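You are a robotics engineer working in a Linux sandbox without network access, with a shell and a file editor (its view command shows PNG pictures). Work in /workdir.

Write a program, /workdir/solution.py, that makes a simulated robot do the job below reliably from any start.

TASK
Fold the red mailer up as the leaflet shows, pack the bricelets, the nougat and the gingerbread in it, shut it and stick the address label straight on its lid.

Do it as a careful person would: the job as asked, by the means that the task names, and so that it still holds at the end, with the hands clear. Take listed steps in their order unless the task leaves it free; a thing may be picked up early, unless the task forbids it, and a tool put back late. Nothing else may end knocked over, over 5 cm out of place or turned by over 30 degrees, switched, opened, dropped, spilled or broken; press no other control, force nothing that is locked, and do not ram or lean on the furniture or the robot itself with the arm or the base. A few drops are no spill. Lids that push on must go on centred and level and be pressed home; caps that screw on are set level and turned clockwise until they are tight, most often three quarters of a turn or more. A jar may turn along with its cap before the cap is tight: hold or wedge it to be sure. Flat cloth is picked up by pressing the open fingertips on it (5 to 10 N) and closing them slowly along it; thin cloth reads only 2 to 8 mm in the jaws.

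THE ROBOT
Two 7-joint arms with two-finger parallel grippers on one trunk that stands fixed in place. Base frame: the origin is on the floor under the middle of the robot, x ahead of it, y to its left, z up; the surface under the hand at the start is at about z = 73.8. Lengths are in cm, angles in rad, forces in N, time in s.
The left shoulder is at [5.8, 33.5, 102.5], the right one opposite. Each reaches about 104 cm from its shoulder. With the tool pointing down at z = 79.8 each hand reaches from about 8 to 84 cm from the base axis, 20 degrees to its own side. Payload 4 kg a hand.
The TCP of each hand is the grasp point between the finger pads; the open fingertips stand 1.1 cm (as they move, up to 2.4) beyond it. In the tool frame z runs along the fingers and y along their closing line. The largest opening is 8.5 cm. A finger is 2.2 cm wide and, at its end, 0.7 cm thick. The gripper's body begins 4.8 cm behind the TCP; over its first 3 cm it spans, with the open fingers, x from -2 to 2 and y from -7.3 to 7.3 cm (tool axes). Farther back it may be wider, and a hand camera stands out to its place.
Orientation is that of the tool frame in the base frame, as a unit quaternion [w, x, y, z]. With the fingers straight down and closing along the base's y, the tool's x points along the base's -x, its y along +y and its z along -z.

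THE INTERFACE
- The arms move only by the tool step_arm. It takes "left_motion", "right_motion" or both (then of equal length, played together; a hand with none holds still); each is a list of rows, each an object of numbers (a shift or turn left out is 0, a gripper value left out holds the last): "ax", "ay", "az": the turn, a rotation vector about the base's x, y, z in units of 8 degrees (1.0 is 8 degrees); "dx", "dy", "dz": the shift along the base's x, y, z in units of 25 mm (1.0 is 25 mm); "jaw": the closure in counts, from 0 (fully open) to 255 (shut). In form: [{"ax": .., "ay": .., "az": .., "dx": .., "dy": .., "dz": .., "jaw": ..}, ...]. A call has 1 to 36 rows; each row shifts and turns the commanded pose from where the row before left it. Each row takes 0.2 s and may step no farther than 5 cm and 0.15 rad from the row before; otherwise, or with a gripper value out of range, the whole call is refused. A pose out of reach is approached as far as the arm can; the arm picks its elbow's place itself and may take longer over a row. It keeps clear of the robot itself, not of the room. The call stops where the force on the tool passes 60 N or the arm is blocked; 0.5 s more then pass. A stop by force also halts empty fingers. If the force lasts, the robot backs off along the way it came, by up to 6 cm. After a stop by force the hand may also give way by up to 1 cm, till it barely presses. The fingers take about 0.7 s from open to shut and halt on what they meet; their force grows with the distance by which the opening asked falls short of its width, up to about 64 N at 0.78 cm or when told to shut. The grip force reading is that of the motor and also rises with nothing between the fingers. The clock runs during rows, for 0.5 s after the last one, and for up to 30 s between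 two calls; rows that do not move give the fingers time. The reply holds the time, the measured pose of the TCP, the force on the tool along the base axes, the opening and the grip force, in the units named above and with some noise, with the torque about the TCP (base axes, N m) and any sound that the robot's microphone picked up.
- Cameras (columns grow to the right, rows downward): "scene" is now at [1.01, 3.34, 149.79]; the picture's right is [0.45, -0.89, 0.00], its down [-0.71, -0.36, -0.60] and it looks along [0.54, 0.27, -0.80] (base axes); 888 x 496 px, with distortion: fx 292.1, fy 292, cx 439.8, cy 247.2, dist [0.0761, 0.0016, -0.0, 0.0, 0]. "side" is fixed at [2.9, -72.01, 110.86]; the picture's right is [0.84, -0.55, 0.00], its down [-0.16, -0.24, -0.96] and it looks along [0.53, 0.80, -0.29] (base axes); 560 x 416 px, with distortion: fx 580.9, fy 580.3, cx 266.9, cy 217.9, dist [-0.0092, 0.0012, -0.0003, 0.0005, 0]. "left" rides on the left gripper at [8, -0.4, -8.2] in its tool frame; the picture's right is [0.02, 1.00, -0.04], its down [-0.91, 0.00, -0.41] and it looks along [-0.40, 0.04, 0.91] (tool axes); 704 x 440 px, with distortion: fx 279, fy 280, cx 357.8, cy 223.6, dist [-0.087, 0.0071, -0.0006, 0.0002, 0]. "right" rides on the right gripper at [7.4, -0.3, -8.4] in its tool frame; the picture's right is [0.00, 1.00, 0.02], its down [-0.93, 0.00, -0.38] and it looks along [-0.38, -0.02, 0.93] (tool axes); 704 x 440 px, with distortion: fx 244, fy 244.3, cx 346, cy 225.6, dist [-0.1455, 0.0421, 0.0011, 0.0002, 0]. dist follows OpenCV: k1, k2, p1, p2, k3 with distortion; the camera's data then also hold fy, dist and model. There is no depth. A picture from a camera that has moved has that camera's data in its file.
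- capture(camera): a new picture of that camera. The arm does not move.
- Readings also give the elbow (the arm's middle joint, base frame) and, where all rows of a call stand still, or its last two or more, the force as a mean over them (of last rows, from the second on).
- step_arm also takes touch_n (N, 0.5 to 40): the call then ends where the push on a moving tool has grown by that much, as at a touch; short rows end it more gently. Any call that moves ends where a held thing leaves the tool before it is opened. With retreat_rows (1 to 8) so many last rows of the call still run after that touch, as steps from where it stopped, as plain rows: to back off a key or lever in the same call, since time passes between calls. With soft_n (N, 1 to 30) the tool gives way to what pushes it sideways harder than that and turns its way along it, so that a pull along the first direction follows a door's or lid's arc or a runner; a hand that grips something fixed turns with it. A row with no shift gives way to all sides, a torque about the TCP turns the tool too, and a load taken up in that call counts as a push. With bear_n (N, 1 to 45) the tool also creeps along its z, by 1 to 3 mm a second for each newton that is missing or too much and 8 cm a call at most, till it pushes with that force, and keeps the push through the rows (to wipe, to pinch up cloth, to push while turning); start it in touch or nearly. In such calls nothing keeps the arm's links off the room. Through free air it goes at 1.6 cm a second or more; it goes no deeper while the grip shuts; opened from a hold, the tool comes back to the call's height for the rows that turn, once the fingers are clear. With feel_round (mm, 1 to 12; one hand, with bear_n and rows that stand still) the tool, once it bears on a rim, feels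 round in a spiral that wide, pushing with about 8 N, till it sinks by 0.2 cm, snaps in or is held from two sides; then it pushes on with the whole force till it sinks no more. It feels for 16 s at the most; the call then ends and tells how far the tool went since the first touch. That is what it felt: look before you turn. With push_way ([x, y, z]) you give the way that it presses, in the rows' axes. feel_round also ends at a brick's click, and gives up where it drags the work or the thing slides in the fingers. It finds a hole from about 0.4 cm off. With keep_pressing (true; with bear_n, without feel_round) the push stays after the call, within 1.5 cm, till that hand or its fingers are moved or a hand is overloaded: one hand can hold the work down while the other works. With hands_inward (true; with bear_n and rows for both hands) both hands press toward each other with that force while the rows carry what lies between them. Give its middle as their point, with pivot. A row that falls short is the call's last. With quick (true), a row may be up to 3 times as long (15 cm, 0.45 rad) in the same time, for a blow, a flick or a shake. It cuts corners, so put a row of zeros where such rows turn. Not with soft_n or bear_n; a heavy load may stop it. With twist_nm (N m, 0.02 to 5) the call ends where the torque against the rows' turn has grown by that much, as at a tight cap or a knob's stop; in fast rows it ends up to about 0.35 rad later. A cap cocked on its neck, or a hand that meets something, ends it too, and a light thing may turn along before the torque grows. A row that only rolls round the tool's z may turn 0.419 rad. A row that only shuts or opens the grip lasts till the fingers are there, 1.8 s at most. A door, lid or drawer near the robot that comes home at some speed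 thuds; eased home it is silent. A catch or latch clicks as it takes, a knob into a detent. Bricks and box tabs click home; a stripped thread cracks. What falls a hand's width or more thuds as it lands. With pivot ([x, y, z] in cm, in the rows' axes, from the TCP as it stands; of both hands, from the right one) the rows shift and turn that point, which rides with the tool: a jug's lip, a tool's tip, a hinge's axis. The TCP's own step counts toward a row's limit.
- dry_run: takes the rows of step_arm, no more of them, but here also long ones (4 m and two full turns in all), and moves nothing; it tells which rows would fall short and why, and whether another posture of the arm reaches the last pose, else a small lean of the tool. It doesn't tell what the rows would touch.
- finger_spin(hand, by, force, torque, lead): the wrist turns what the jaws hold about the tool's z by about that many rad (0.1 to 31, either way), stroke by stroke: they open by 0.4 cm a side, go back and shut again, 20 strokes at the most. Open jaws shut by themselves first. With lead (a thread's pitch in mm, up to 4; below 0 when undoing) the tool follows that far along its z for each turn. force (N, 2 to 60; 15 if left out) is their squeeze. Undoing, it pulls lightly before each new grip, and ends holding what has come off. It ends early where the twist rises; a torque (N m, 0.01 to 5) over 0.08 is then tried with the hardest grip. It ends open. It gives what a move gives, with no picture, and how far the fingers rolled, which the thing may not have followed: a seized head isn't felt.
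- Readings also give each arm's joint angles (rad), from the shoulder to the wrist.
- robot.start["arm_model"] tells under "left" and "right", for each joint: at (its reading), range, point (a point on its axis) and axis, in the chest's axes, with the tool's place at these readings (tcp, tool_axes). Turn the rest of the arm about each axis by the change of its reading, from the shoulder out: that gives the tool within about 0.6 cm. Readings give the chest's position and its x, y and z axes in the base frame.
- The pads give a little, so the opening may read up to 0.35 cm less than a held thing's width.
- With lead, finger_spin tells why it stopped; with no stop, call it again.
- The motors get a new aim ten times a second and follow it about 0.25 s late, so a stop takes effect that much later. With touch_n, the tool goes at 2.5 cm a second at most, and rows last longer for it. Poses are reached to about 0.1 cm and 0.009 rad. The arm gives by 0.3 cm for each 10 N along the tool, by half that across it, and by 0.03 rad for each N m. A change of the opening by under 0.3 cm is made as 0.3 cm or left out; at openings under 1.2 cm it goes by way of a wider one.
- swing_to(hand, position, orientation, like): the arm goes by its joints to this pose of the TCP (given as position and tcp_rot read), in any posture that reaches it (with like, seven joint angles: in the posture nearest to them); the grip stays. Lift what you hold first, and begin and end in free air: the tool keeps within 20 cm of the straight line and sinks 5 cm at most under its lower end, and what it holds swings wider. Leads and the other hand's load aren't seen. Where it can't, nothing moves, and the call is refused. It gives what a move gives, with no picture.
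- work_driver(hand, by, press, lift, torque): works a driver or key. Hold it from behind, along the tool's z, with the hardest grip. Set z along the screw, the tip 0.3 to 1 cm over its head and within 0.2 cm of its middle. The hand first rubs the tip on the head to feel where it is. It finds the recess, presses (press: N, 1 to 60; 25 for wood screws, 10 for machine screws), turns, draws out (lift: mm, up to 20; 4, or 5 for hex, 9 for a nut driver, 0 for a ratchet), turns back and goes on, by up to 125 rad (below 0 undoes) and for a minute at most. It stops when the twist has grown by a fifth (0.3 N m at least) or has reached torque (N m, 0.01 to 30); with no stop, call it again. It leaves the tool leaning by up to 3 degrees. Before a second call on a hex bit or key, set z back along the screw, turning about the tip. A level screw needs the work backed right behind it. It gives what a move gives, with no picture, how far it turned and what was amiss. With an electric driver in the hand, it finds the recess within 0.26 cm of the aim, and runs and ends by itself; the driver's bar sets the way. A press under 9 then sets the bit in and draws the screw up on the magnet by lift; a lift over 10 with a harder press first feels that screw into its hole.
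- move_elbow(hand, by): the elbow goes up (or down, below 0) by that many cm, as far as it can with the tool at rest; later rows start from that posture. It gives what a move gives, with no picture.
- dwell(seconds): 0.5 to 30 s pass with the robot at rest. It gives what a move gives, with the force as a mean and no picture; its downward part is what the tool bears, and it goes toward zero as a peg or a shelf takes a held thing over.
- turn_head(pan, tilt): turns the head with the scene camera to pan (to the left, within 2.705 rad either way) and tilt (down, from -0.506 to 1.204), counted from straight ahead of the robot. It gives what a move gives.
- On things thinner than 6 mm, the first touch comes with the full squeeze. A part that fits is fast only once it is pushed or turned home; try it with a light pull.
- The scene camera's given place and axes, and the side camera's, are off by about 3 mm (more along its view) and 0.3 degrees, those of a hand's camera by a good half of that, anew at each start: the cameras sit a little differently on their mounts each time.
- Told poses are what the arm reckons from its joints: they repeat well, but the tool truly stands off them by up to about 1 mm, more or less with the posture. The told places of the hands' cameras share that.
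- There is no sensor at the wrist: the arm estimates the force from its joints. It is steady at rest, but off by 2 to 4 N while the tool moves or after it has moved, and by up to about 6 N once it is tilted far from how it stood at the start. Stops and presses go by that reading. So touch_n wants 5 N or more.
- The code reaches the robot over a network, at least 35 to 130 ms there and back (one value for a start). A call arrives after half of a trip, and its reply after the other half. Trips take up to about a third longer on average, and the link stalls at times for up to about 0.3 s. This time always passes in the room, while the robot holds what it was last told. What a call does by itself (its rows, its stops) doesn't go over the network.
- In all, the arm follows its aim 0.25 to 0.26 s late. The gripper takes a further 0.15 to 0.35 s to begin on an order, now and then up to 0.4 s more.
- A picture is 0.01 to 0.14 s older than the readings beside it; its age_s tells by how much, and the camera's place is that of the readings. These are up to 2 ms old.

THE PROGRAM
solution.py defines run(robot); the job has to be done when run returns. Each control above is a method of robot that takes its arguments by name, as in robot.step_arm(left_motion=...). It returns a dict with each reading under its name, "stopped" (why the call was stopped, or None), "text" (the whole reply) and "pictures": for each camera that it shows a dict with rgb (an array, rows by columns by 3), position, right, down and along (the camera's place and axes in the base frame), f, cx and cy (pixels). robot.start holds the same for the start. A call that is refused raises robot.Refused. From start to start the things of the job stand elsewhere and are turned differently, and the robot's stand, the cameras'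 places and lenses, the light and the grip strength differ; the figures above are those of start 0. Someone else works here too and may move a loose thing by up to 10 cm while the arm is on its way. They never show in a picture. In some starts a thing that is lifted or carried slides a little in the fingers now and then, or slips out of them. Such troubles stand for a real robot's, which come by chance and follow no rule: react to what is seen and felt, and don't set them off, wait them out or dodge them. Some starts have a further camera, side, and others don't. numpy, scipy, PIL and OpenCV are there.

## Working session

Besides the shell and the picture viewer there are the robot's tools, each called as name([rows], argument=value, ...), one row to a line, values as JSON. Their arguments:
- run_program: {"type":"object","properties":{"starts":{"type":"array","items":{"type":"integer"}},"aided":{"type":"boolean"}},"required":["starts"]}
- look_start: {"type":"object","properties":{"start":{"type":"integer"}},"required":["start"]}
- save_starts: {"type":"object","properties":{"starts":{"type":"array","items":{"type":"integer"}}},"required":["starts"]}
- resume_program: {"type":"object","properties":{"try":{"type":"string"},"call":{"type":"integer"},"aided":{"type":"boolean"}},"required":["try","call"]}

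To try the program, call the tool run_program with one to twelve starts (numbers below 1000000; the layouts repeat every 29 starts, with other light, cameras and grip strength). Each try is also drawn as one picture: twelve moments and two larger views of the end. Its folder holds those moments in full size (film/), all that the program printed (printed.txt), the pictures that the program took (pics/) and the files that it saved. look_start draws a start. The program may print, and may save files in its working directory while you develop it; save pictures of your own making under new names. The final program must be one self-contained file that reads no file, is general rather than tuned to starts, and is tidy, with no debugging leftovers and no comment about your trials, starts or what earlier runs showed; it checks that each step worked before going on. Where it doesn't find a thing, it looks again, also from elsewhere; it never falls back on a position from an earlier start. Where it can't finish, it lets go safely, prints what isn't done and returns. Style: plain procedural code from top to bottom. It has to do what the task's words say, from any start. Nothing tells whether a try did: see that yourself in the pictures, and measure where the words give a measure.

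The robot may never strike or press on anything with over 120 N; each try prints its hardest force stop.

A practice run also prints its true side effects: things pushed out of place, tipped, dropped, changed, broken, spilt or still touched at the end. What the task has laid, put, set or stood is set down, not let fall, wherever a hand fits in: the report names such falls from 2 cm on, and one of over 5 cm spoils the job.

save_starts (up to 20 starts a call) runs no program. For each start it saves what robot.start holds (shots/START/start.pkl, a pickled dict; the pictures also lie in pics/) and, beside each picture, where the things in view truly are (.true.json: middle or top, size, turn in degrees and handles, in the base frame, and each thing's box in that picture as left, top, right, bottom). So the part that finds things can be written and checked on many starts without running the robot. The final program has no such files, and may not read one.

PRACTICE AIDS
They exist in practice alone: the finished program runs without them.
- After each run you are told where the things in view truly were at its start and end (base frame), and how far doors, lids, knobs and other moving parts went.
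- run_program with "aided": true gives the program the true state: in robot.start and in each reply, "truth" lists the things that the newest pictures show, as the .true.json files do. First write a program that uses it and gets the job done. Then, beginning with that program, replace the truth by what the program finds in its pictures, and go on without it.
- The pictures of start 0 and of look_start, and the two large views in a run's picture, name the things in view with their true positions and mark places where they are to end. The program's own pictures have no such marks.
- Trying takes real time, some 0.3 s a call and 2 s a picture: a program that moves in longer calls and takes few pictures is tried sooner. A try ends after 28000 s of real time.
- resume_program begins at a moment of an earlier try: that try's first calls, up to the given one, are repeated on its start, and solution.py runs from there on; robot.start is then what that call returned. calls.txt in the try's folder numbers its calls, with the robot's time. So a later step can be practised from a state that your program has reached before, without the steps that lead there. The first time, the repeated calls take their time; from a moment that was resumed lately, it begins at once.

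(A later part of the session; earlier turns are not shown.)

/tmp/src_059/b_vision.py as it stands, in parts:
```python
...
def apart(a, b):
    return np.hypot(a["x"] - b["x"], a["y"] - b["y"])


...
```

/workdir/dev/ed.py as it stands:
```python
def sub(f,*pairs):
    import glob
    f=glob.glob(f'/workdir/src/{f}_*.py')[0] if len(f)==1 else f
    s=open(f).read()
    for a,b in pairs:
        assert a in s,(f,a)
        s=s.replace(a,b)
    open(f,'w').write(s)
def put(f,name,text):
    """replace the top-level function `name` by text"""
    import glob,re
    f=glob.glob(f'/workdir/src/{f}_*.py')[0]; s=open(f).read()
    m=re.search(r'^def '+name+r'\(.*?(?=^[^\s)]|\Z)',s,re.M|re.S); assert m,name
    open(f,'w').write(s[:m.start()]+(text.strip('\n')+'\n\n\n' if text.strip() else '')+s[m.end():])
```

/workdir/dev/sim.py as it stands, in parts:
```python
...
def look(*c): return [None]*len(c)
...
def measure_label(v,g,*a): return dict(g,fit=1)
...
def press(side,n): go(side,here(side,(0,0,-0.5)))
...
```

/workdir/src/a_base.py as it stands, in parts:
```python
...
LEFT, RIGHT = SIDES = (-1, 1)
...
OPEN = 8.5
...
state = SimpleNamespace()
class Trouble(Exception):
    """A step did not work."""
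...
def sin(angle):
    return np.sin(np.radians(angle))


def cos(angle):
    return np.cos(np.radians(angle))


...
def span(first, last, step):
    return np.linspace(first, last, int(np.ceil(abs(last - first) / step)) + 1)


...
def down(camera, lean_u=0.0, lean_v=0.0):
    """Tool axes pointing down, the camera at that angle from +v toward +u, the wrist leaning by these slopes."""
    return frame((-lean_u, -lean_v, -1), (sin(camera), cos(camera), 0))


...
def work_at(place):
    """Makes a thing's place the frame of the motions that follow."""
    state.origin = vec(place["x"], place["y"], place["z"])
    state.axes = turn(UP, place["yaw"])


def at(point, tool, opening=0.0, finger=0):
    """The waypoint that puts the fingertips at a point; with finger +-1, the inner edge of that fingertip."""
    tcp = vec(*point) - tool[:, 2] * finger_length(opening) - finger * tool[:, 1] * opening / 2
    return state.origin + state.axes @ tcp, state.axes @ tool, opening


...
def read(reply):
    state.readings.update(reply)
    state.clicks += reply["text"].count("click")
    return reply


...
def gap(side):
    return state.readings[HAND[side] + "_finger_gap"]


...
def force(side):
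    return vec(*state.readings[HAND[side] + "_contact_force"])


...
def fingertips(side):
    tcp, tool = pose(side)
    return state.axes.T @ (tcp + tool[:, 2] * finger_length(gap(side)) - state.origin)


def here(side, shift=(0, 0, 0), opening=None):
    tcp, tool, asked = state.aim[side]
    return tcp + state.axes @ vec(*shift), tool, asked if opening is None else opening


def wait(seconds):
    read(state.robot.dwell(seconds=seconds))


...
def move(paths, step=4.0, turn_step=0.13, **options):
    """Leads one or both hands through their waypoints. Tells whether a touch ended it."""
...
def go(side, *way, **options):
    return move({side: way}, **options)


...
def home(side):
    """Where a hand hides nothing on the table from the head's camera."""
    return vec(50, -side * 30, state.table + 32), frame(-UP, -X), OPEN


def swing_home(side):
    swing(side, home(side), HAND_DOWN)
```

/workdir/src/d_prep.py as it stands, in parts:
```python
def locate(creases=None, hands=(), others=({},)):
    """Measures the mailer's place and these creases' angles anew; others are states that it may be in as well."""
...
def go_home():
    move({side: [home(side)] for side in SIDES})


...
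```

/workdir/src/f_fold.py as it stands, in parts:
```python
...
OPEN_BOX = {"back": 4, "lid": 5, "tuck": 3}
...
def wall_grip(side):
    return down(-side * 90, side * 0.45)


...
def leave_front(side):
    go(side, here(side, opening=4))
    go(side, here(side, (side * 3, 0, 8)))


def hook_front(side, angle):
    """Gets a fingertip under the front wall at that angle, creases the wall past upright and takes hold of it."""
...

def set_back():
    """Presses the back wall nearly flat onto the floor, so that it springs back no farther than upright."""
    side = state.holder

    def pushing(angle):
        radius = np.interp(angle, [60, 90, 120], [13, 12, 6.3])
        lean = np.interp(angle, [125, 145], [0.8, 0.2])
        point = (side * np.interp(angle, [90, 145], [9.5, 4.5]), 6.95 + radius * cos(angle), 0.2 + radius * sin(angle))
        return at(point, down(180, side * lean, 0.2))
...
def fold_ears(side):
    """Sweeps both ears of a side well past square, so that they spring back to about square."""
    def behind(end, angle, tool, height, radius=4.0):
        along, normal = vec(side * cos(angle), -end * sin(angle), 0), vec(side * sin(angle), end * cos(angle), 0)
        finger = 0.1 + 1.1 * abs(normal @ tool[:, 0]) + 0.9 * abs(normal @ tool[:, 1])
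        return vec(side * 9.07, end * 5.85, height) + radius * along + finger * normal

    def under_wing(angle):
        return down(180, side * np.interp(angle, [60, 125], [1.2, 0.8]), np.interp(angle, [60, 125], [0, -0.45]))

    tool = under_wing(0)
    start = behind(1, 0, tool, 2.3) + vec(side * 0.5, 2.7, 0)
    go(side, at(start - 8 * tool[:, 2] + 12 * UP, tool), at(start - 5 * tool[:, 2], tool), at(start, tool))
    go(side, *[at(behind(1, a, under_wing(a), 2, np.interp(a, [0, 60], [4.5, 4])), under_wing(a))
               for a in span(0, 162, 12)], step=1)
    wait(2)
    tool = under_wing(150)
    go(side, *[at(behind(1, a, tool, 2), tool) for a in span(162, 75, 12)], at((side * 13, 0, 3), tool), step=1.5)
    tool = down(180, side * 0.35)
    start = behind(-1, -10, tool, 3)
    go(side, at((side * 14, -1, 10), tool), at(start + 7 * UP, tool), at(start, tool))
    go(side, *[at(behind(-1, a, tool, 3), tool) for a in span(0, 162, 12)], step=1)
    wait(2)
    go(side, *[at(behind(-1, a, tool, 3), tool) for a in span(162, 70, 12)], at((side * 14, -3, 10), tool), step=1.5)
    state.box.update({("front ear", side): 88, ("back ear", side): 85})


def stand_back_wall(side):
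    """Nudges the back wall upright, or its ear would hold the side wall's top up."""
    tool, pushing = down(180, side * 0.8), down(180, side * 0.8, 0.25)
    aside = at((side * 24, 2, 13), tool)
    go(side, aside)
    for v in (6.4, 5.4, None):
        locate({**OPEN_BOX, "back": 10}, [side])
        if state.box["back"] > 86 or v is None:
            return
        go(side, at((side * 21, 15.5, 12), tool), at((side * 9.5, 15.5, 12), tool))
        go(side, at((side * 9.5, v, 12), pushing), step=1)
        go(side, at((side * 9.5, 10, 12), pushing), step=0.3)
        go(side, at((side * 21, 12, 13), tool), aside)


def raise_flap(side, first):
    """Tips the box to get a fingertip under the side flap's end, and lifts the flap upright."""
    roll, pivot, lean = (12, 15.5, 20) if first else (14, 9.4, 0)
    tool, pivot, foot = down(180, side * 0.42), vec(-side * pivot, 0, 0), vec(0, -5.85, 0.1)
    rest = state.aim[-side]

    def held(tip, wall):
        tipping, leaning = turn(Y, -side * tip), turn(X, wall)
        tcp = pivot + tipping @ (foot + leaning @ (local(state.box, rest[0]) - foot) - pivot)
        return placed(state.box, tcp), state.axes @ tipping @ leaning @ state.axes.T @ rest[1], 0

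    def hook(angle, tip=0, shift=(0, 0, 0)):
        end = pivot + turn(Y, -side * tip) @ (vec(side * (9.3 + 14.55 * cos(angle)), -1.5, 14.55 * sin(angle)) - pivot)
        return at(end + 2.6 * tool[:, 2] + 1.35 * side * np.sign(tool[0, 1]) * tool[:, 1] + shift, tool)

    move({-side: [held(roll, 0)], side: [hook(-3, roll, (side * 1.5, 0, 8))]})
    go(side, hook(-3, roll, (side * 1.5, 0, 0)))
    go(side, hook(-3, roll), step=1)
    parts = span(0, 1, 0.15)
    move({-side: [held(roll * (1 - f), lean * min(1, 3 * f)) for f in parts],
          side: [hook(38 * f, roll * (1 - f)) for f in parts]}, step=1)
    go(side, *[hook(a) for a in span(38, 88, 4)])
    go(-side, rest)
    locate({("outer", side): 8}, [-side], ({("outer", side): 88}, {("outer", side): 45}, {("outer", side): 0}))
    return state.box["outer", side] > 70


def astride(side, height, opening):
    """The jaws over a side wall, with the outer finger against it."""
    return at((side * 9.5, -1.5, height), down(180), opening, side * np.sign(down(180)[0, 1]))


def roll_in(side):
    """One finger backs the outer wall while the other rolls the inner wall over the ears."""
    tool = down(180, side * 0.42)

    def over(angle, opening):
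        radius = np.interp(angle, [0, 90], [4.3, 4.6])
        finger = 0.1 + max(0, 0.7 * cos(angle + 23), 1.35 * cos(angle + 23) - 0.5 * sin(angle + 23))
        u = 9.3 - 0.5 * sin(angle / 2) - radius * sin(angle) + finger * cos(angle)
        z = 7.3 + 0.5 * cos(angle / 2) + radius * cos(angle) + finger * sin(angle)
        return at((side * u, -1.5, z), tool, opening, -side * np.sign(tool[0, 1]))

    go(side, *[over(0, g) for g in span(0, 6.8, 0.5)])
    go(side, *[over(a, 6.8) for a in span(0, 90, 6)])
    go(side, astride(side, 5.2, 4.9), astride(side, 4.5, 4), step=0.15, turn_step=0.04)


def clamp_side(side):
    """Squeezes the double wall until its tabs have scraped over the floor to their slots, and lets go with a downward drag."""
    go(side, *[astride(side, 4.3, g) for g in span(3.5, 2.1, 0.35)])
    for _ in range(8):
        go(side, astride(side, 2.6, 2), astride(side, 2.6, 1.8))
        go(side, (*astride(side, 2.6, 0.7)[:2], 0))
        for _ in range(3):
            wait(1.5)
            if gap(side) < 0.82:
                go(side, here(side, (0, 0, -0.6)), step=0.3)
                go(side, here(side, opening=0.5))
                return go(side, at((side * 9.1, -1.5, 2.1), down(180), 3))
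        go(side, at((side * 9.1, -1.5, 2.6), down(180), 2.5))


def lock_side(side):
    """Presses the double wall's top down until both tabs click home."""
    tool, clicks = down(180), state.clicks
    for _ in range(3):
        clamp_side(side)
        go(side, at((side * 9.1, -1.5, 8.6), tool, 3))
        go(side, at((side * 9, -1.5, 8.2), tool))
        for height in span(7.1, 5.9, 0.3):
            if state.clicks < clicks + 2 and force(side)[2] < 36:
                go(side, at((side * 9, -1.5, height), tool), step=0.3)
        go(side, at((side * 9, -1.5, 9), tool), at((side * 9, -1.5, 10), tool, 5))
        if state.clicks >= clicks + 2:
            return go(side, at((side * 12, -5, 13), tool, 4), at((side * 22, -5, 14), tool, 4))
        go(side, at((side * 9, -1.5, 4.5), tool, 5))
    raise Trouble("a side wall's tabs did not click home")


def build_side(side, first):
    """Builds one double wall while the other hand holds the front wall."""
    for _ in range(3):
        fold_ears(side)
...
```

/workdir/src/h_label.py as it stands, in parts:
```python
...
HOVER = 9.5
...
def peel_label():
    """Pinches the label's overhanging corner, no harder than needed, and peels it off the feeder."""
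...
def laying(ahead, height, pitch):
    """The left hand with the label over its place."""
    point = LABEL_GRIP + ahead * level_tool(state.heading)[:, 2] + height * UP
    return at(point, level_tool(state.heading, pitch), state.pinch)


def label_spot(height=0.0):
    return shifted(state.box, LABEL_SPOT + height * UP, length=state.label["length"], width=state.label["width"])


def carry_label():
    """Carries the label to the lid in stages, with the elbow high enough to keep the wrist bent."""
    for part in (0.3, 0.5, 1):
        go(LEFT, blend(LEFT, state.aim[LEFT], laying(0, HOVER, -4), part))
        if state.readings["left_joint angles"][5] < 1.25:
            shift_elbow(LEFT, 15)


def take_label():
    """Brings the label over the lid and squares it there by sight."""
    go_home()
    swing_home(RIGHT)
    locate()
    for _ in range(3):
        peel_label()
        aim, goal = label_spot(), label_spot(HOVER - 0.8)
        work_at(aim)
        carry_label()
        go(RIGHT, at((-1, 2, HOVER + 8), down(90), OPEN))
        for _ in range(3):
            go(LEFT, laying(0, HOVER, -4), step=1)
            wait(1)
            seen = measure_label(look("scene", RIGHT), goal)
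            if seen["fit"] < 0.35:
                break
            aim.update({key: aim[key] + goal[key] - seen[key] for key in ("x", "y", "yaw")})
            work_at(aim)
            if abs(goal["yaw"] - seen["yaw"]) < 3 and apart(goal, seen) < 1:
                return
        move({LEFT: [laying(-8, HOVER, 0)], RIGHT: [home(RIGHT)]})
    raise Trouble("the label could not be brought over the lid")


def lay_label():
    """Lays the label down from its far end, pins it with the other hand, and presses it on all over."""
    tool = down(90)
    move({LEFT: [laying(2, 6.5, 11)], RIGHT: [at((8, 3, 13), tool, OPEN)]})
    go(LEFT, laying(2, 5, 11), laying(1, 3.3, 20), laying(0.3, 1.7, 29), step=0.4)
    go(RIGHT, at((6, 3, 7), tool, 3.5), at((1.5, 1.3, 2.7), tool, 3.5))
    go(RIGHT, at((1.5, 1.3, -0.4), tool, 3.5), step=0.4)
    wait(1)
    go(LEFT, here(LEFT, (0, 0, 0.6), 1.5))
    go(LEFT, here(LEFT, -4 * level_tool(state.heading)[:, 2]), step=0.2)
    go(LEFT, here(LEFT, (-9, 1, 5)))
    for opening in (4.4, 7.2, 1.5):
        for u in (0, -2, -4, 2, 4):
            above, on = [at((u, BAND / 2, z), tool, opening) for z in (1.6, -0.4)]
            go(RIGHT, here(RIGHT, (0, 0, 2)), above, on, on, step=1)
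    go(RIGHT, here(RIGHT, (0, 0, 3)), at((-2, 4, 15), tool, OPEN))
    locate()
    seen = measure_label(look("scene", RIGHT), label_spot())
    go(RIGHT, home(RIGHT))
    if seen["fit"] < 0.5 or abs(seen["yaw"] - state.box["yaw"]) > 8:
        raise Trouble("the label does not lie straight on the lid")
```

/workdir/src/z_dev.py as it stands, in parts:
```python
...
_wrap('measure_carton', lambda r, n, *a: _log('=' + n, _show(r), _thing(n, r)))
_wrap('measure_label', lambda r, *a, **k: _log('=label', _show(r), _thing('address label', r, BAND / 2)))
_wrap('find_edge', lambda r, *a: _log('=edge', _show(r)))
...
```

```bash
cd /workdir && cp -r src /tmp/src_before_ctx12 && python3 - <<'E'
exec(open('dev/ed.py').read())
put('f','set_back','''
def flatten_back(side):
    """Presses the back wall nearly flat onto the floor, so that it springs back no farther than upright."""
    def pushing(angle):
        radius = np.interp(angle, [60, 90, 120], [13, 12, 6.3])
        lean = np.interp(angle, [125, 145], [0.8, 0.2])
        point = (side * np.interp(angle, [90, 145], [9.5, 4.5]), 6.95 + radius * cos(angle), 0.2 + radius * sin(angle))
        return at(point, down(180, side * lean, 0.2))

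    tool, behind = down(180, side * 0.8), state.box["back"] - 27
    go(side, at((side * 21, 17, 9), tool), pushing(behind))
    go(side, *[pushing(a) for a in span(behind, 161, 6)], step=1.5)
    for _ in range(8):
        wait(2.5)
        if fingertips(side)[2] < 2.6:
            break
    go(side, *[pushing(a) for a in span(161, 70, 5)], step=1.5)
    go(side, at((side * 21, 11, 12), tool))


def set_back():
    """With the box pinned by a side flap, sets the back wall upright and takes hold of the front wall again."""
    side = state.holder
    go(-side, *[at((-side * 22, 0, z), wall_grip(-side), 7) for z in (8, 1)])
    press(-side, 30)
    leave_front(side)
    for upright in (86, 86, 80, 80, 80):
        go(side, at((side * 21, -3, 13), down(180, side * 0.8)))
        locate({**OPEN_BOX, "front": 8, "back": 8}, [side], ({"front": 38, "back": 90}, {"front": 38, "back": 55}))
        if state.box["back"] < upright:
            flatten_back(side)
        elif hook_front(side, 20):
            return go(-side, here(-side, (0, 0, 8)))
    raise Trouble("the front and back walls could not be stood upright")
''')
sub('f',('''               for a in span(0, 162, 12)], step=1)
    wait(2)
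    tool = under_wing(150)
    go(side, *[at(behind(1, a, tool, 2), tool) for a in span(162, 75, 12)]''','''               for a in span(0, 172, 12)], step=1)
    wait(2)
    tool = under_wing(150)
    go(side, *[at(behind(1, a, tool, 2), tool) for a in span(172, 75, 12)]'''),
('''    """Nudges the back wall upright, or its ear would hold the side wall's top up."""''',
 '''    """Nudges the back wall just upright: less, and its ear holds the side wall's top up; more, and the wing is in the flap's way."""'''),
('for v in (6.4, 5.4, None):','for v in (7, 6.4, None):'),
('''    go(side, *[hook(a) for a in span(38, 88, 4)])
    go(-side, rest)
    locate({("outer", side): 8}, [-side], ({("outer", side): 88}, {("outer", side): 45}, {("outer", side): 0}))
    return state.box["outer", side] > 70
''','''    for upright in (83, 82, 0):
        go(side, *[hook(a) for a in span(38, 88, 4)])
        go(-side, rest)
        locate({("outer", side): 8, "back": 5}, [-side], [{("outer", side): a, "back": 86, "lid": 0} for a in (88, 45, 0)])
        if state.box["outer", side] < 70 or state.box["back"] > upright:
            break
        go(side, *[hook(a) for a in span(88, 30, 4)], hook(30, 0, (side * 2, 0, 6)))
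        state.box["outer", side] = 44
        stand_back_wall(side)
        go(side, hook(30, 0, (side * 2, 0, 6)), hook(30))
    return state.box["outer", side] > 70
'''),
('''    go(side, astride(side, 5.2, 4.9), astride(side, 4.5, 4), step=0.15, turn_step=0.04)

''','''

def gather_side(side):
    """Comes at a rolled wall that has sprung open from outside, and stands it upright between the open jaws."""
    tool = down(180, side * 0.55)
    way = [at((side * u, -1.5, z), tool, OPEN, side * np.sign(tool[0, 1])) for u, z in ((18, 12), (18, 4.5), (9.8, 4.8))]
    go(side, way[0])
    go(side, *way[1:], step=0.7)

'''))
put('f','clamp_side','''
def clamp_side(side):
    """Squeezes the double wall until its tabs have scraped over the floor to their slots, and lets go with a downward drag."""
    go(side, astride(side, 5.2, 4.9), astride(side, 4.5, 4), step=0.15, turn_step=0.04)
    go(side, *[astride(side, 4.3, g) for g in span(3.5, 2.1, 0.35)])
    if gap(side) > 2.6:
        raise Trouble("an inner wall did not roll in")
    for _ in range(8):
        go(side, astride(side, 2.6, 2), astride(side, 2.6, 1.8))
        go(side, (*astride(side, 2.6, 0.7)[:2], 0))
        for _ in range(3):
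            wait(1.5)
            if gap(side) < 0.82:
                go(side, here(side, (0, 0, -0.6)), step=0.3)
                go(side, here(side, opening=0.5))
                return go(side, at((side * 9.1, -1.5, 2.1), down(180), 3))
        go(side, at((side * 9.1, -1.5, 2.6), down(180), 2.5))
''')
put('f','lock_side','''
def lock_side(side):
    """Clamps the double wall and presses its top down until both tabs click home."""
    tool, clicks = down(180), state.clicks
    shut, sprung = [dict(zip([("outer", side), ("top", side), ("inner", side)], angles)) for angles in ([90] * 3, (50, 40, 68))]
    for _ in range(3):
        clamp_side(side)
        go(side, at((side * 9.1, -1.5, 8.6), tool, 3))
        go(side, at((side * 9, -1.5, 8.2), tool))
        for height in span(7.1, 5.9, 0.3):
            if state.clicks < clicks + 2 and force(side)[2] < 36:
                go(side, at((side * 9, -1.5, height), tool), step=0.3)
        go(side, at((side * 9, -1.5, 10), tool), at((side * 12, -5, 13), tool, 4), at((side * 22, -5, 14), tool, 4))
        locate(OPEN_BOX, [side], (shut, sprung))
        if state.clicks >= clicks + 2 and state.box["outer", side] == 90:
            return
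        stand_back_wall(side)
        gather_side(side)
    raise Trouble("a side wall's tabs did not click home")
''')
sub('f',('''    roll_in(side)
    lock_side(side)
    state.box.update({(name, side): 90 for name in ("outer", "top", "inner", "front ear", "back ear")})
    locate(OPEN_BOX, [side])
''','''    roll_in(side)
    lock_side(side)
'''),
('''{("front ear", side): 88, ("back ear", side): 85}''','''{("front ear", side): 90, ("back ear", side): 90}'''))
E
grep -n "span(0, 172\|span(0, 162" src/f_fold.py; for r in 064_start42 064_start18 064_start16; do grep -E "fold_ears:11(62|64|69|70)" runs/$r/log.txt | sed -E 's/.*\|//' ; done
```

```text
189:               for a in span(0, 172, 12)], step=1)
196:    go(side, *[at(behind(-1, a, tool, 3), tool) for a in span(0, 162, 12)], step=1)
 (-0.1 0.1 0.1) 0 t0 bw=78 fw=89 rbe=150
 (-0.0 0.1 0.1) 0 t0 fw=90 rbe=84
 (-0.0 0.0 0.1) 0 t0 bw=78 fw=90 rbe=84 rfe=160
 (-0.0 0.1 0.1) 0 t0 fw=90 rbe=84 rfe=90
 (0.1 0.2 0.1) 1 t0 bw=88 fw=90 lbe=155 rbe=90 rfe=90 riw=91 row=90 rwt=88
 (0.2 0.1 0.1) 1 t0 fw=90 lbe=87 rfe=90 riw=91 row=90 rwt=88
 (0.1 0.1 0.1) 1 t0 bw=88 fw=90 lbe=87 lfe=160 rbe=90 rfe=90 riw=91 row=90 rwt=88
 (0.2 0.1 0.1) 1 t0 fw=90 lbe=87 lfe=90 rbe=90 rfe=90 riw=91 row=90 rwt=88
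 (-0.1 0.1 0.1) -0 t0 bw=78 fw=90 lbe=152
 (-0.1 0.1 0.1) -0 t0 fw=90 lbe=86
 (-0.1 0.0 0.1) -0 t0 bw=79 fw=90 lbe=86 lfe=162
 (-0.1 0.0 0.1) -0 t0 fw=90 lbe=86 lfe=91
 (-0.1 0.1 0.1) 0 t0 bw=88 fw=90 lbe=90 lfe=90 liw=91 low=90 lwt=88 rbe=157
 (-0.1 0.1 0.1) 0 t0 fw=90 lfe=90 liw=91 low=90 lwt=88 rbe=89
 (-0.1 0.0 0.1) 0 t0 bw=88 fw=90 lbe=90 lfe=90 liw=91 low=90 lwt=88 rbe=89 rfe=162
 (-0.1 0.1 0.1) 0 t0 fw=90 lbe=90 lfe=90 liw=91 low=90 lwt=88 rbe=89 rfe=91
 (0.0 0.1 0.2) -0 t0 bw=79 fw=90 lbe=151
 (0.0 0.1 0.2) -0 t0 fw=90 lbe=85
 (0.0 0.1 0.2) -0 t0 bw=79 fw=90 lbe=85 lfe=162
 (0.0 0.1 0.2) -0 t0 fw=90 lbe=85 lfe=91
 (-0.2 0.2 0.2) -0 t0 bw=88 fw=90 lbe=90 lfe=90 liw=91 low=90 lwt=89 rbe=155
 (-0.1 0.2 0.2) -0 t0 fw=90 lfe=90 liw=91 low=90 lwt=89 rbe=87
 (-0.1 0.2 0.2) -0 t0 bw=88 fw=90 lbe=90 lfe=90 liw=91 low=90 lwt=89 rbe=87 rfe=161
 (-0.1 0.2 0.2) -0 t0 fw=90 lbe=90 lfe=90 liw=91 low=90 lwt=89 rbe=87 rfe=91
```

```bash
cd /workdir && python3 - <<'E'
exec(open('dev/ed.py').read())
sub('f',('''        locate(OPEN_BOX, [side], (shut, sprung))
        if state.clicks >= clicks + 2 and state.box["outer", side] == 90:
            return
        stand_back_wall(side)
''','''        if state.clicks >= clicks + 2:
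            return locate(OPEN_BOX, [side], [shut])
        locate(OPEN_BOX, [side], (shut, sprung))
        stand_back_wall(side)
'''))
put('h','take_label','''
def square_label(aim, height):
    """Measures the held label and shifts the hand's aim by its error. Tells that error as a share of what is allowed."""
    goal = label_spot(height)
    seen = measure_label(look("scene", RIGHT), goal)
    if seen["fit"] < 0.35:
        return None
    aim.update({key: aim[key] + goal[key] - seen[key] for key in ("x", "y", "yaw")})
    return max(abs(goal["yaw"] - seen["yaw"]) / 3, apart(goal, seen) / 1.2)


def take_label():
    """Brings the label over the lid and squares it there by sight."""
    go_home()
    swing_home(RIGHT)
    locate()
    for _ in range(3):
        peel_label()
        state.label_aim = label_spot()
        work_at(state.label_aim)
        carry_label()
        go(RIGHT, at((-1, 2, HOVER + 8), down(90), OPEN))
        for _ in range(3):
            go(LEFT, laying(0, HOVER, -4), step=1)
            wait(1)
            error = square_label(state.label_aim, HOVER - 0.8)
            work_at(state.label_aim)
            if error is None:
                break
            if error < 1:
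                return
        move({LEFT: [laying(-8, HOVER, 0)], RIGHT: [home(RIGHT)]})
    raise Trouble("the label could not be brought over the lid")


def lower_label():
    """Lays the label loosely on the lid from its far end; lifts it and does so again if it came to lie askew."""
    way = (2, 6.5, 11), (2, 5, 11), (1, 3.3, 20), (0.3, 1.7, 29)
    for allowed in (1, 1.5, np.inf):
        work_at(state.label_aim)
        move({LEFT: [laying(*way[0])], RIGHT: [at((8, 3, 13), down(90), OPEN)]})
        go(LEFT, *[laying(*point) for point in way[1:]], step=0.4)
        if (square_label(state.label_aim, 0.3) or 0) < allowed:
            return
        go(LEFT, *[laying(*point) for point in way[-2::-1]], step=0.4)
''')
sub('h',('''    """Lays the label down from its far end, pins it with the other hand, and presses it on all over."""
    tool = down(90)
    move({LEFT: [laying(2, 6.5, 11)], RIGHT: [at((8, 3, 13), tool, OPEN)]})
    go(LEFT, laying(2, 5, 11), laying(1, 3.3, 20), laying(0.3, 1.7, 29), step=0.4)
''','''    """Lays the label down, pins it with the other hand, and presses it on all over."""
    tool = down(90)
    lower_label()
'''),
('''    go(LEFT, here(LEFT, (-9, 1, 5)))
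''','''    go(LEFT, here(LEFT, (-9, 1, 5)))
    work_at(label_spot())
'''))
E
dev/mk 064_start43 13; grep -E "^=label" runs/064_start{42,16,18,43}/log.txt | sed -E 's/front=.*length/length/' | cut -c1-190
```

```text
resume 064_start43 call 368
runs/064_start42/log.txt:=label x=63.25 y=33.09 z=80.77 yaw=-68.3 length=10.0 width=7.49 fit=1.00 | err (-0.1 -0.1 -0.0) -0.3 [10.0, 9.1, 0.0] t0
runs/064_start42/log.txt:=label x=63.25 y=33.09 z=80.77 yaw=-68.3 length=10.0 width=7.49 fit=1.00 | err (-0.1 -0.1 -0.0) -0.3 [10.0, 9.1, 0.0] t0
runs/064_start42/log.txt:=label x=63.41 y=33.18 z=80.77 yaw=-68.2 length=10.0 width=7.42 fit=1.00 | err (0.1 -0.0 -0.0) -0.2 [10.0, 9.1, 0.0] t0
runs/064_start42/log.txt:=label x=52.02 y=-3.12 z=89.32 yaw=-91.8 length=9.9 width=7.31 | err (-0.0 -0.0 0.6) 1.2 [10.0, 9.1, 0.0] t22
runs/064_start42/log.txt:=label x=52.84 y=-3.10 z=80.61 yaw=-90.9 length=9.9 width=7.39 | err (0.1 -0.0 0.1) 0.1 [10.0, 9.1, 0.0] t2
runs/064_start16/log.txt:=label x=46.29 y=43.80 z=80.51 yaw=-96.3 length=10.0 width=7.42 fit=1.00 | err (-0.1 -0.1 -0.1) 0.7 [10.0, 9.1, 0.0] t0
runs/064_start16/log.txt:=label x=46.29 y=43.80 z=80.51 yaw=-96.2 length=10.0 width=7.42 fit=1.00 | err (-0.1 -0.1 -0.1) 0.8 [10.0, 9.1, 0.0] t0
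runs/064_start16/log.txt:=label x=46.43 y=43.94 z=80.51 yaw=-96.7 length=9.9 width=7.39 fit=1.00 | err (0.1 0.0 -0.1) 0.3 [10.0, 9.1, 0.0] t0
runs/064_start16/log.txt:=label x=51.92 y=3.75 z=89.06 yaw=-96.6 length=9.9 width=7.41 | err (-0.1 0.1 0.2) 1.4 [10.0, 9.1, 0.0] t20
runs/064_start16/log.txt:=label x=52.34 y=3.67 z=89.06 yaw=-93.3 length=9.9 width=7.37 | err (-0.2 0.0 0.2) 0.7 [10.0, 9.1, 0.0] t19
runs/064_start16/log.txt:=label x=52.60 y=4.02 z=80.33 yaw=-93.2 length=9.9 width=7.38 | err (-0.1 -0.0 0.0) -0.2 [10.0, 9.1, 0.0] t2
runs/064_start18/log.txt:=label x=43.96 y=40.23 z=82.10 yaw=-107.8 length=10.0 width=7.40 fit=1.00 | err (0.1 -0.0 0.0) 0.2 [10.0, 9.1, 0.0] t0
runs/064_start18/log.txt:=label x=43.96 y=40.23 z=82.10 yaw=-107.8 length=10.0 width=7.40 fit=1.00 | err (0.1 -0.0 0.0) 0.2 [10.0, 9.1, 0.0] t0
runs/064_start18/log.txt:=label x=43.94 y=40.31 z=82.10 yaw=-107.9 length=10.0 width=7.38 fit=1.00 | err (0.1 0.1 0.0) 0.1 [10.0, 9.1, 0.0] t0
runs/064_start18/log.txt:=label x=51.76 y=-0.08 z=90.65 yaw=-92.4 length=9.9 width=7.47 | err (-0.2 -0.0 0.2) 0.6 [10.0, 9.1, 0.0] t20
runs/064_start18/log.txt:=label x=52.31 y=-0.06 z=90.65 yaw=-88.4 length=9.9 width=7.41 | err (-0.1 -0.0 0.1) 0.6 [10.0, 9.1, 0.0] t20
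runs/064_start18/log.txt:=label x=52.28 y=0.18 z=81.92 yaw=-88.8 length=10.0 width=7.45 | err (-0.1 -0.0 0.1) 0.2 [10.0, 9.1, 0.0] t2
runs/064_start43/log.txt:=label x=52.93 y=22.34 z=82.02 yaw=-79.7 length=10.0 width=7.45 fit=1.00 | err (-0.0 -0.0 -0.1) 0.3 [10.0, 9.1, 0.0] t0
runs/064_start43/log.txt:=label x=52.93 y=22.34 z=82.02 yaw=-79.7 length=10.0 width=7.45 fit=1.00 | err (-0.0 -0.0 -0.1) 0.3 [10.0, 9.1, 0.0] t0
runs/064_start43/log.txt:=label x=53.05 y=22.34 z=82.02 yaw=-79.9 length=9.9 width=7.40 fit=1.00 | err (0.1 -0.0 -0.1) 0.1 [10.0, 9.1, 0.0] t0
runs/064_start43/log.txt:=label x=51.45 y=-15.45 z=90.57 yaw=-73.1 length=9.9 width=7.22 | err (0.5 -0.1 2.3) 6.9 [10.0, 9.1, 0.0] t33
runs/064_start43/log.txt:=label x=50.80 y=-15.86 z=90.56 yaw=-84.8 length=9.8 width=7.23 | err (0.4 -0.2 2.6) 7.2 [10.0, 9.1, 0.0] t36
runs/064_start43/log.txt:=label x=50.61 y=-15.90 z=81.84 yaw=-92.2 length=10.0 width=7.42 | err (-0.0 -0.0 0.0) -0.2 [10.0, 9.1, 0.0] t2
```

resume_program(try="064_start43", call=368, aided=true)

```text
start 43: the program ran to its end; ended at 795 s after 66 calls; force stops 0; side effects: none; picture: runs/066_start43/film.png
truly, at the start (base frame, cm): red mailer middle [48.5, -14.8, 74.7], turned -71.0 degrees; bricelets middle [39.5, -47.5, 75.4], turned -137.0 degrees; red mailer inside top [48.9, -14.7, 74.8], turned -71.0 degrees; nougat middle [51.4, -49.0, 75.4], turned -92.0 degrees; gingerbread middle [59.1, -43.1, 75.4], turned -108.0 degrees; address label middle [53.8, 22.5, 82.1], turned -80.0 degrees; red mailer left front ear middle [35.9, -6.7, 74.7], turned to -0.0 degrees (shut 90.0, open 0.0); red mailer left outer wall middle [44.3, -2.5, 74.7], turned to -0.0 degrees (shut 90.0, open 0.0); red mailer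 left wall top middle [43.1, 1.1, 74.7], turned to 0.0 degrees (shut 90.0, open 0.0); red mailer left inner wall middle [41.9, 4.7, 74.7], turned to 0.0 degrees (shut 90.0, open 0.0); red mailer right inner wall middle [55.1, -34.3, 74.7], turned to 0.0 degrees (shut 90.0, open 0.0); red mailer right front ear middle [43.4, -28.9, 74.7], turned to -0.0 degrees (shut 90.0, open 0.0); red mailer front wall middle [39.6, -17.8, 74.7], turned to 0.0 degrees (shut 90.0, open 0.0); red mailer right wall top middle [53.9, -30.7, 74.7], turned to 0.0 degrees (shut 90.0, open 0.0); red mailer left back ear middle [53.5, -0.7, 74.7], turned to 0.0 degrees (shut 90.0, open 0.0); red mailer right outer wall middle [52.6, -27.0, 74.7], turned to -0.0 degrees (shut 90.0, open 0.0)
truly, at the end (base frame, cm): red mailer middle [51.5, -13.4, 74.7], turned -86.0 degrees; bricelets middle [52.2, -13.5, 75.6], turned -86.0 degrees; red mailer inside top [51.9, -13.4, 74.8], turned -86.0 degrees; nougat middle [52.4, -13.5, 77.3], turned -86.0 degrees; gingerbread middle [52.2, -13.5, 78.9], turned -86.0 degrees; address label middle [51.8, -15.4, 81.8], turned -85.0 degrees; red mailer left wall top middle [50.9, -4.3, 81.9], turned to 88.2 degrees (shut 90.0, open 0.0); red mailer left front ear middle [47.7, -4.6, 78.1], turned to 89.5 degrees (shut 90.0, open 0.0); red mailer left lid wing middle [51.1, -5.3, 79.0], turned to 97.1 degrees (shut 90.0, open 0.0); red mailer left outer wall middle [50.9, -4.1, 78.3], turned to 89.6 degrees (shut 90.0, open 0.0); red mailer left inner wall middle [50.9, -4.6, 78.4], turned to 91.2 degrees (shut 90.0, open 0.0); red mailer lid middle [51.5, -13.4, 81.7], turned to 91.5 degrees (shut 90.0, open 0.0); red mailer left back ear middle [54.1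, -4.2, 78.1], turned to 89.5 degrees (shut 90.0, open 0.0); red mailer front wall middle [45.6, -13.8, 78.2], turned to 89.4 degrees (shut 90.0, open 0.0); red mailer tuck flap middle [45.9, -13.8, 78.2], turned to 88.1 degrees (shut 90.0, open 0.0); red mailer back wall middle [57.3, -13.1, 78.3], turned to 90.6 degrees (shut 90.0, open 0.0)
truly, parts that move: red mailer left front ear turns from 90 (shut) to 0 (open) degrees: -0 at the start, -0 to 158.5 on the way, 89.5 at the end; red mailer left outer wall turns from 90 (shut) to 0 (open) degrees: -0 at the start, -4.1 to 90.3 on the way, 89.6 at the end; red mailer left wall top turns from 90 (shut) to 0 (open) degrees: 0 at the start, 0 to 104 on the way, 88.2 at the end; red mailer left inner wall turns from 90 (shut) to 0 (open) degrees: 0 at the start, 0 to 103.5 on the way, 91.2 at the end; red mailer right inner wall turns from 90 (shut) to 0 (open) degrees: 0 at the start, -0.1 to 94.9 on the way, 91.8 at the end; red mailer right front ear turns from 90 (shut) to 0 (open) degrees: -0 at the start, -0 to 160.6 on the way, 89.5 at the end; red mailer front wall turns from 90 (shut) to 0 (open) degrees: 0 at the start, -37 to 128 on the way, 89.4 at the end; red mailer right wall top turns from 90 (shut) to 0 (open) degrees: 0 at the start, -0.2 to 103.9 on the way, 88.4 at the end
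The mailer is folded, packed, shut and labelled.
```

```bash
cd /workdir && grep -E "^=label|lower_label" runs/066_start43/log.txt | sed -E 's/front=.*length/length/' | cut -c1-200; ls runs/066_start43/pics | grep png | tail -12; grep -n "def _show" src/z_dev.py
```

```text
=label x=52.92 y=22.33 z=82.02 yaw=-79.7 length=10.0 width=7.45 fit=1.00 | err (-0.0 -0.0 -0.1) 0.3 [10.0, 9.1, 0.0] t0
=label x=53.03 y=22.38 z=82.02 yaw=-80.0 length=9.9 width=7.41 fit=1.00 | err (0.1 0.0 -0.1) -0.0 [10.0, 9.1, 0.0] t0
=label x=50.44 y=-15.57 z=90.57 yaw=-89.0 length=10.0 width=7.44 | err (-0.0 0.0 0.2) 1.0 [10.0, 9.1, 0.0] t20
=label x=50.88 y=-15.67 z=90.57 yaw=-86.1 length=10.0 width=7.38 | err (-0.1 -0.0 0.3) 0.9 [10.0, 9.1, 0.0] t20
#401 lower_label:1563 L(-0.9 -2.3 6.6) g0.04/86.3 F(3 1 2) R(8.0 3.0 12.8) g8.36/0.1 F(-1 -2 1) | (-2.1 0.8 -7.2) -4 t0 fw=89 lfe=90 liw=91 llw=97 low=90 lwt=88 lid=91 rlw=96 rwt=88 tf=89
#402 lower_label:1564 L(-2.5 -3.0 1.7) g0.04/86.7 F(3 -0 1) | (-2.1 0.8 -7.2) -4 t0 bw=91 fw=89 lbe=90 lfe=90 liw=91 llw=97 low=90 lwt=88 lid=91 tf=89
=label x=51.12 y=-15.76 z=82.14 yaw=-85.0 length=10.0 width=7.42 | err (-0.1 0.2 -1.2) -0.0 [10.0, 9.1, 0.0] t12
=label x=51.00 y=-15.45 z=81.84 yaw=-85.2 length=9.9 width=7.35 | err (0.1 0.0 0.0) -0.2 [10.0, 9.1, 0.0] t2
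420_scene.png
422_scene.png
424_left.png
444_scene.png
445_right.png
448_scene.png
449_right.png
452_scene.png
453_right.png
477_scene.png
478_scene.png
479_right.png
37:def _show(p, keys=None): return ' '.join(f"{k if isinstance(k, str) else k[0] + str(k[1])}={p[k]:.{2 if k in ('x','y','z','fit','width') else 1}f}" for k in (keys or p) if k in p and (keys or p[k]))
```

```bash
cd /workdir && sed -i 's/square_label(state.label_aim, 0.3)/square_label(state.label_aim, 1.2)/' src/h_label.py && sed -i "s/_log('=label', _show(r), /_log('=label', _show(r, ['x','y','yaw','length','width','fit']), /" src/z_dev.py && cat dev/fz | head -80
```

```text
#!/usr/bin/env python3
import os; os.environ['OMP_NUM_THREADS']=os.environ['OPENBLAS_NUM_THREADS']='1'
exec(open('/workdir/dev/sim.py').read())
import multiprocessing as mp, collections
if os.environ.get('PRE'): exec(os.environ['PRE'])
def one(seed):
    r=simulate(fuzz(seed),bool(os.environ.get('C'))); ev={}
    for where,h,q,c,g in r.rows:
        fn=where.split(':')[0]; lim=r.arm[h].lim; m=np.minimum(q-lim[:,0],lim[:,1]-q)
        if q[1]<0.1 and not any(k[0]=='j2<0.1' for k in ev): ev.setdefault(('j2<0.1',fn,h[0]),0)
        if q[1]>1.88 and not any(k[0]=='elbow low' for k in ev): ev.setdefault(('elbow low',fn,h[0]),0)
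        if 'label' in fn and h=='left' and q[5]<0.4: ev.setdefault(('j6 small',where,'l'),0)
        if q[3]<0.2: ev.setdefault(('straight',where,h[0]),0)
        elif m.min()<0.03: ev.setdefault((f'limit j{m.argmin()+1}',where,h[0]),0)
    for where,h,t,v in r.notes:
        if where not in('aside','push_clear'): ev.setdefault((t.split(' ')[0],where,h[:1]),0)
    for where,h,a in r.leans:
        if a>3: ev.setdefault(('lean>8' if a>8 else 'lean>3',where,h[:1]),0)
    ev={k:0 for k in ev if 'let_go' not in k[1] and not (k[0]=='lean>3' and ('lean>8',*k[1:]) in ev)}
    if not r.out.startswith('The mailer'): ev['FAIL',r.out.split(',')[0].split('Not done: ')[-1],'']=0
    return seed,list(ev),(state.overhang['x'],state.overhang['y']),sum(n[0]=='aside' for n in r.notes)
res=mp.Pool(2).map(one,range(*map(int,sys.argv[1:3]))); T=collections.defaultdict(list)
for s,ev,o,_ in res:
    for k in ev: T[k].append((s,*o))
for k,v in sorted(T.items()):
    a=np.array(v); print(*k,len(v),'x %.0f..%.0f y %.0f..%.0f'%(a[:,1].min(),a[:,1].max(),a[:,2].min(),a[:,2].max()),[int(s) for s in a[:4,0]])
print('asides',np.mean([r[3] for r in res]))
```

```bash
cd /workdir && grep -n "locate\|measure_label\|def simulate" dev/sim.py | cut -c1-260
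```

```text
97:def measure_label(v,g,*a): return dict(g,fit=1)
104:def locate(creases=None,hands=(),others=({},),**k):
112:def simulate(w,collide=False):
```

```bash
cd /workdir && sed -n 100,111p dev/sim.py | cut -c1-220
```

```text
def match_outline(v,c,sh,g,*a): return dict(g,fit=1)
def inside(*a): return True
def press(side,n): go(side,here(side,(0,0,-0.5)))
def calibrate(): _cal(); state.box=dict(R.w['box']); state.table=R.w['table']
def locate(creases=None,hands=(),others=({},),**k):
    f=sys._getframe(1); state.box={**state.box,**others[0]}
    for k in creases or {}: state.box.setdefault(k,0)
    if f.f_code.co_name=='slide_blank' and len(others)>1: state.box.update(f.f_locals['goal'])
    if f.f_code.co_name=='stand_back_wall': state.box['back']=80 if f.f_locals['v']==6.4 else 88
    work_at(state.box); return 0
def set_aside(n,spot): R.notes.append(('aside',n,'','')); _aside(n,spot); R.w['cartons'][n]=state.cartons[n]=spot
def push_clear(n,d): R.notes.append(('push_clear',n,'','')); R.w['cartons'][n]=state.cartons[n]=shifted(state.cartons[n],(9,0,0))
```

```bash
cd /workdir && python3 - <<'E'
exec(open('dev/ed.py').read())
sub('dev/sim.py',("state.box['back']=80 if f.f_locals['v']==6.4 else 88","state.box['back']=80 if f.f_locals['v']==7 else 88\n    if f.f_code.co_name=='set_back': state.box['back']=90 if getattr(R,'flat',0) else 52; R.flat=1"))
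E
dev/mk && time dev/fz 0 60 2>&1 | grep -E "FAIL|set_back|flatten|fold_ears|lower_label|Error|asides" 
```

```text
lean>3 flatten_back:147 l 2 x 54..54 y -11..-6 [1, 8]
lean>3 flatten_back:148 l 2 x 54..54 y -11..-6 [1, 8]
limit j7 flatten_back:147 r 4 x 52..53 y -11..-9 [12, 19, 55, 58]
limit j7 flatten_back:148 r 4 x 52..53 y -11..-9 [12, 19, 55, 58]
limit j7 fold_ears:187 r 4 x 52..54 y -11..-9 [1, 19, 55, 58]
asides 1.2833333333333334
real	1m0.981s
user	1m53.437s
sys	0m0.128s
```

```bash
cd /workdir && cat > src/x_exp.py <<'E'
_lower = lower_label
def lower_label():
    state.label_aim["yaw"] += 8 if state.box["y"] > 0 else -8
    _lower()


E
dev/mk && grep -c "" solution.py
```

```text
1713
```

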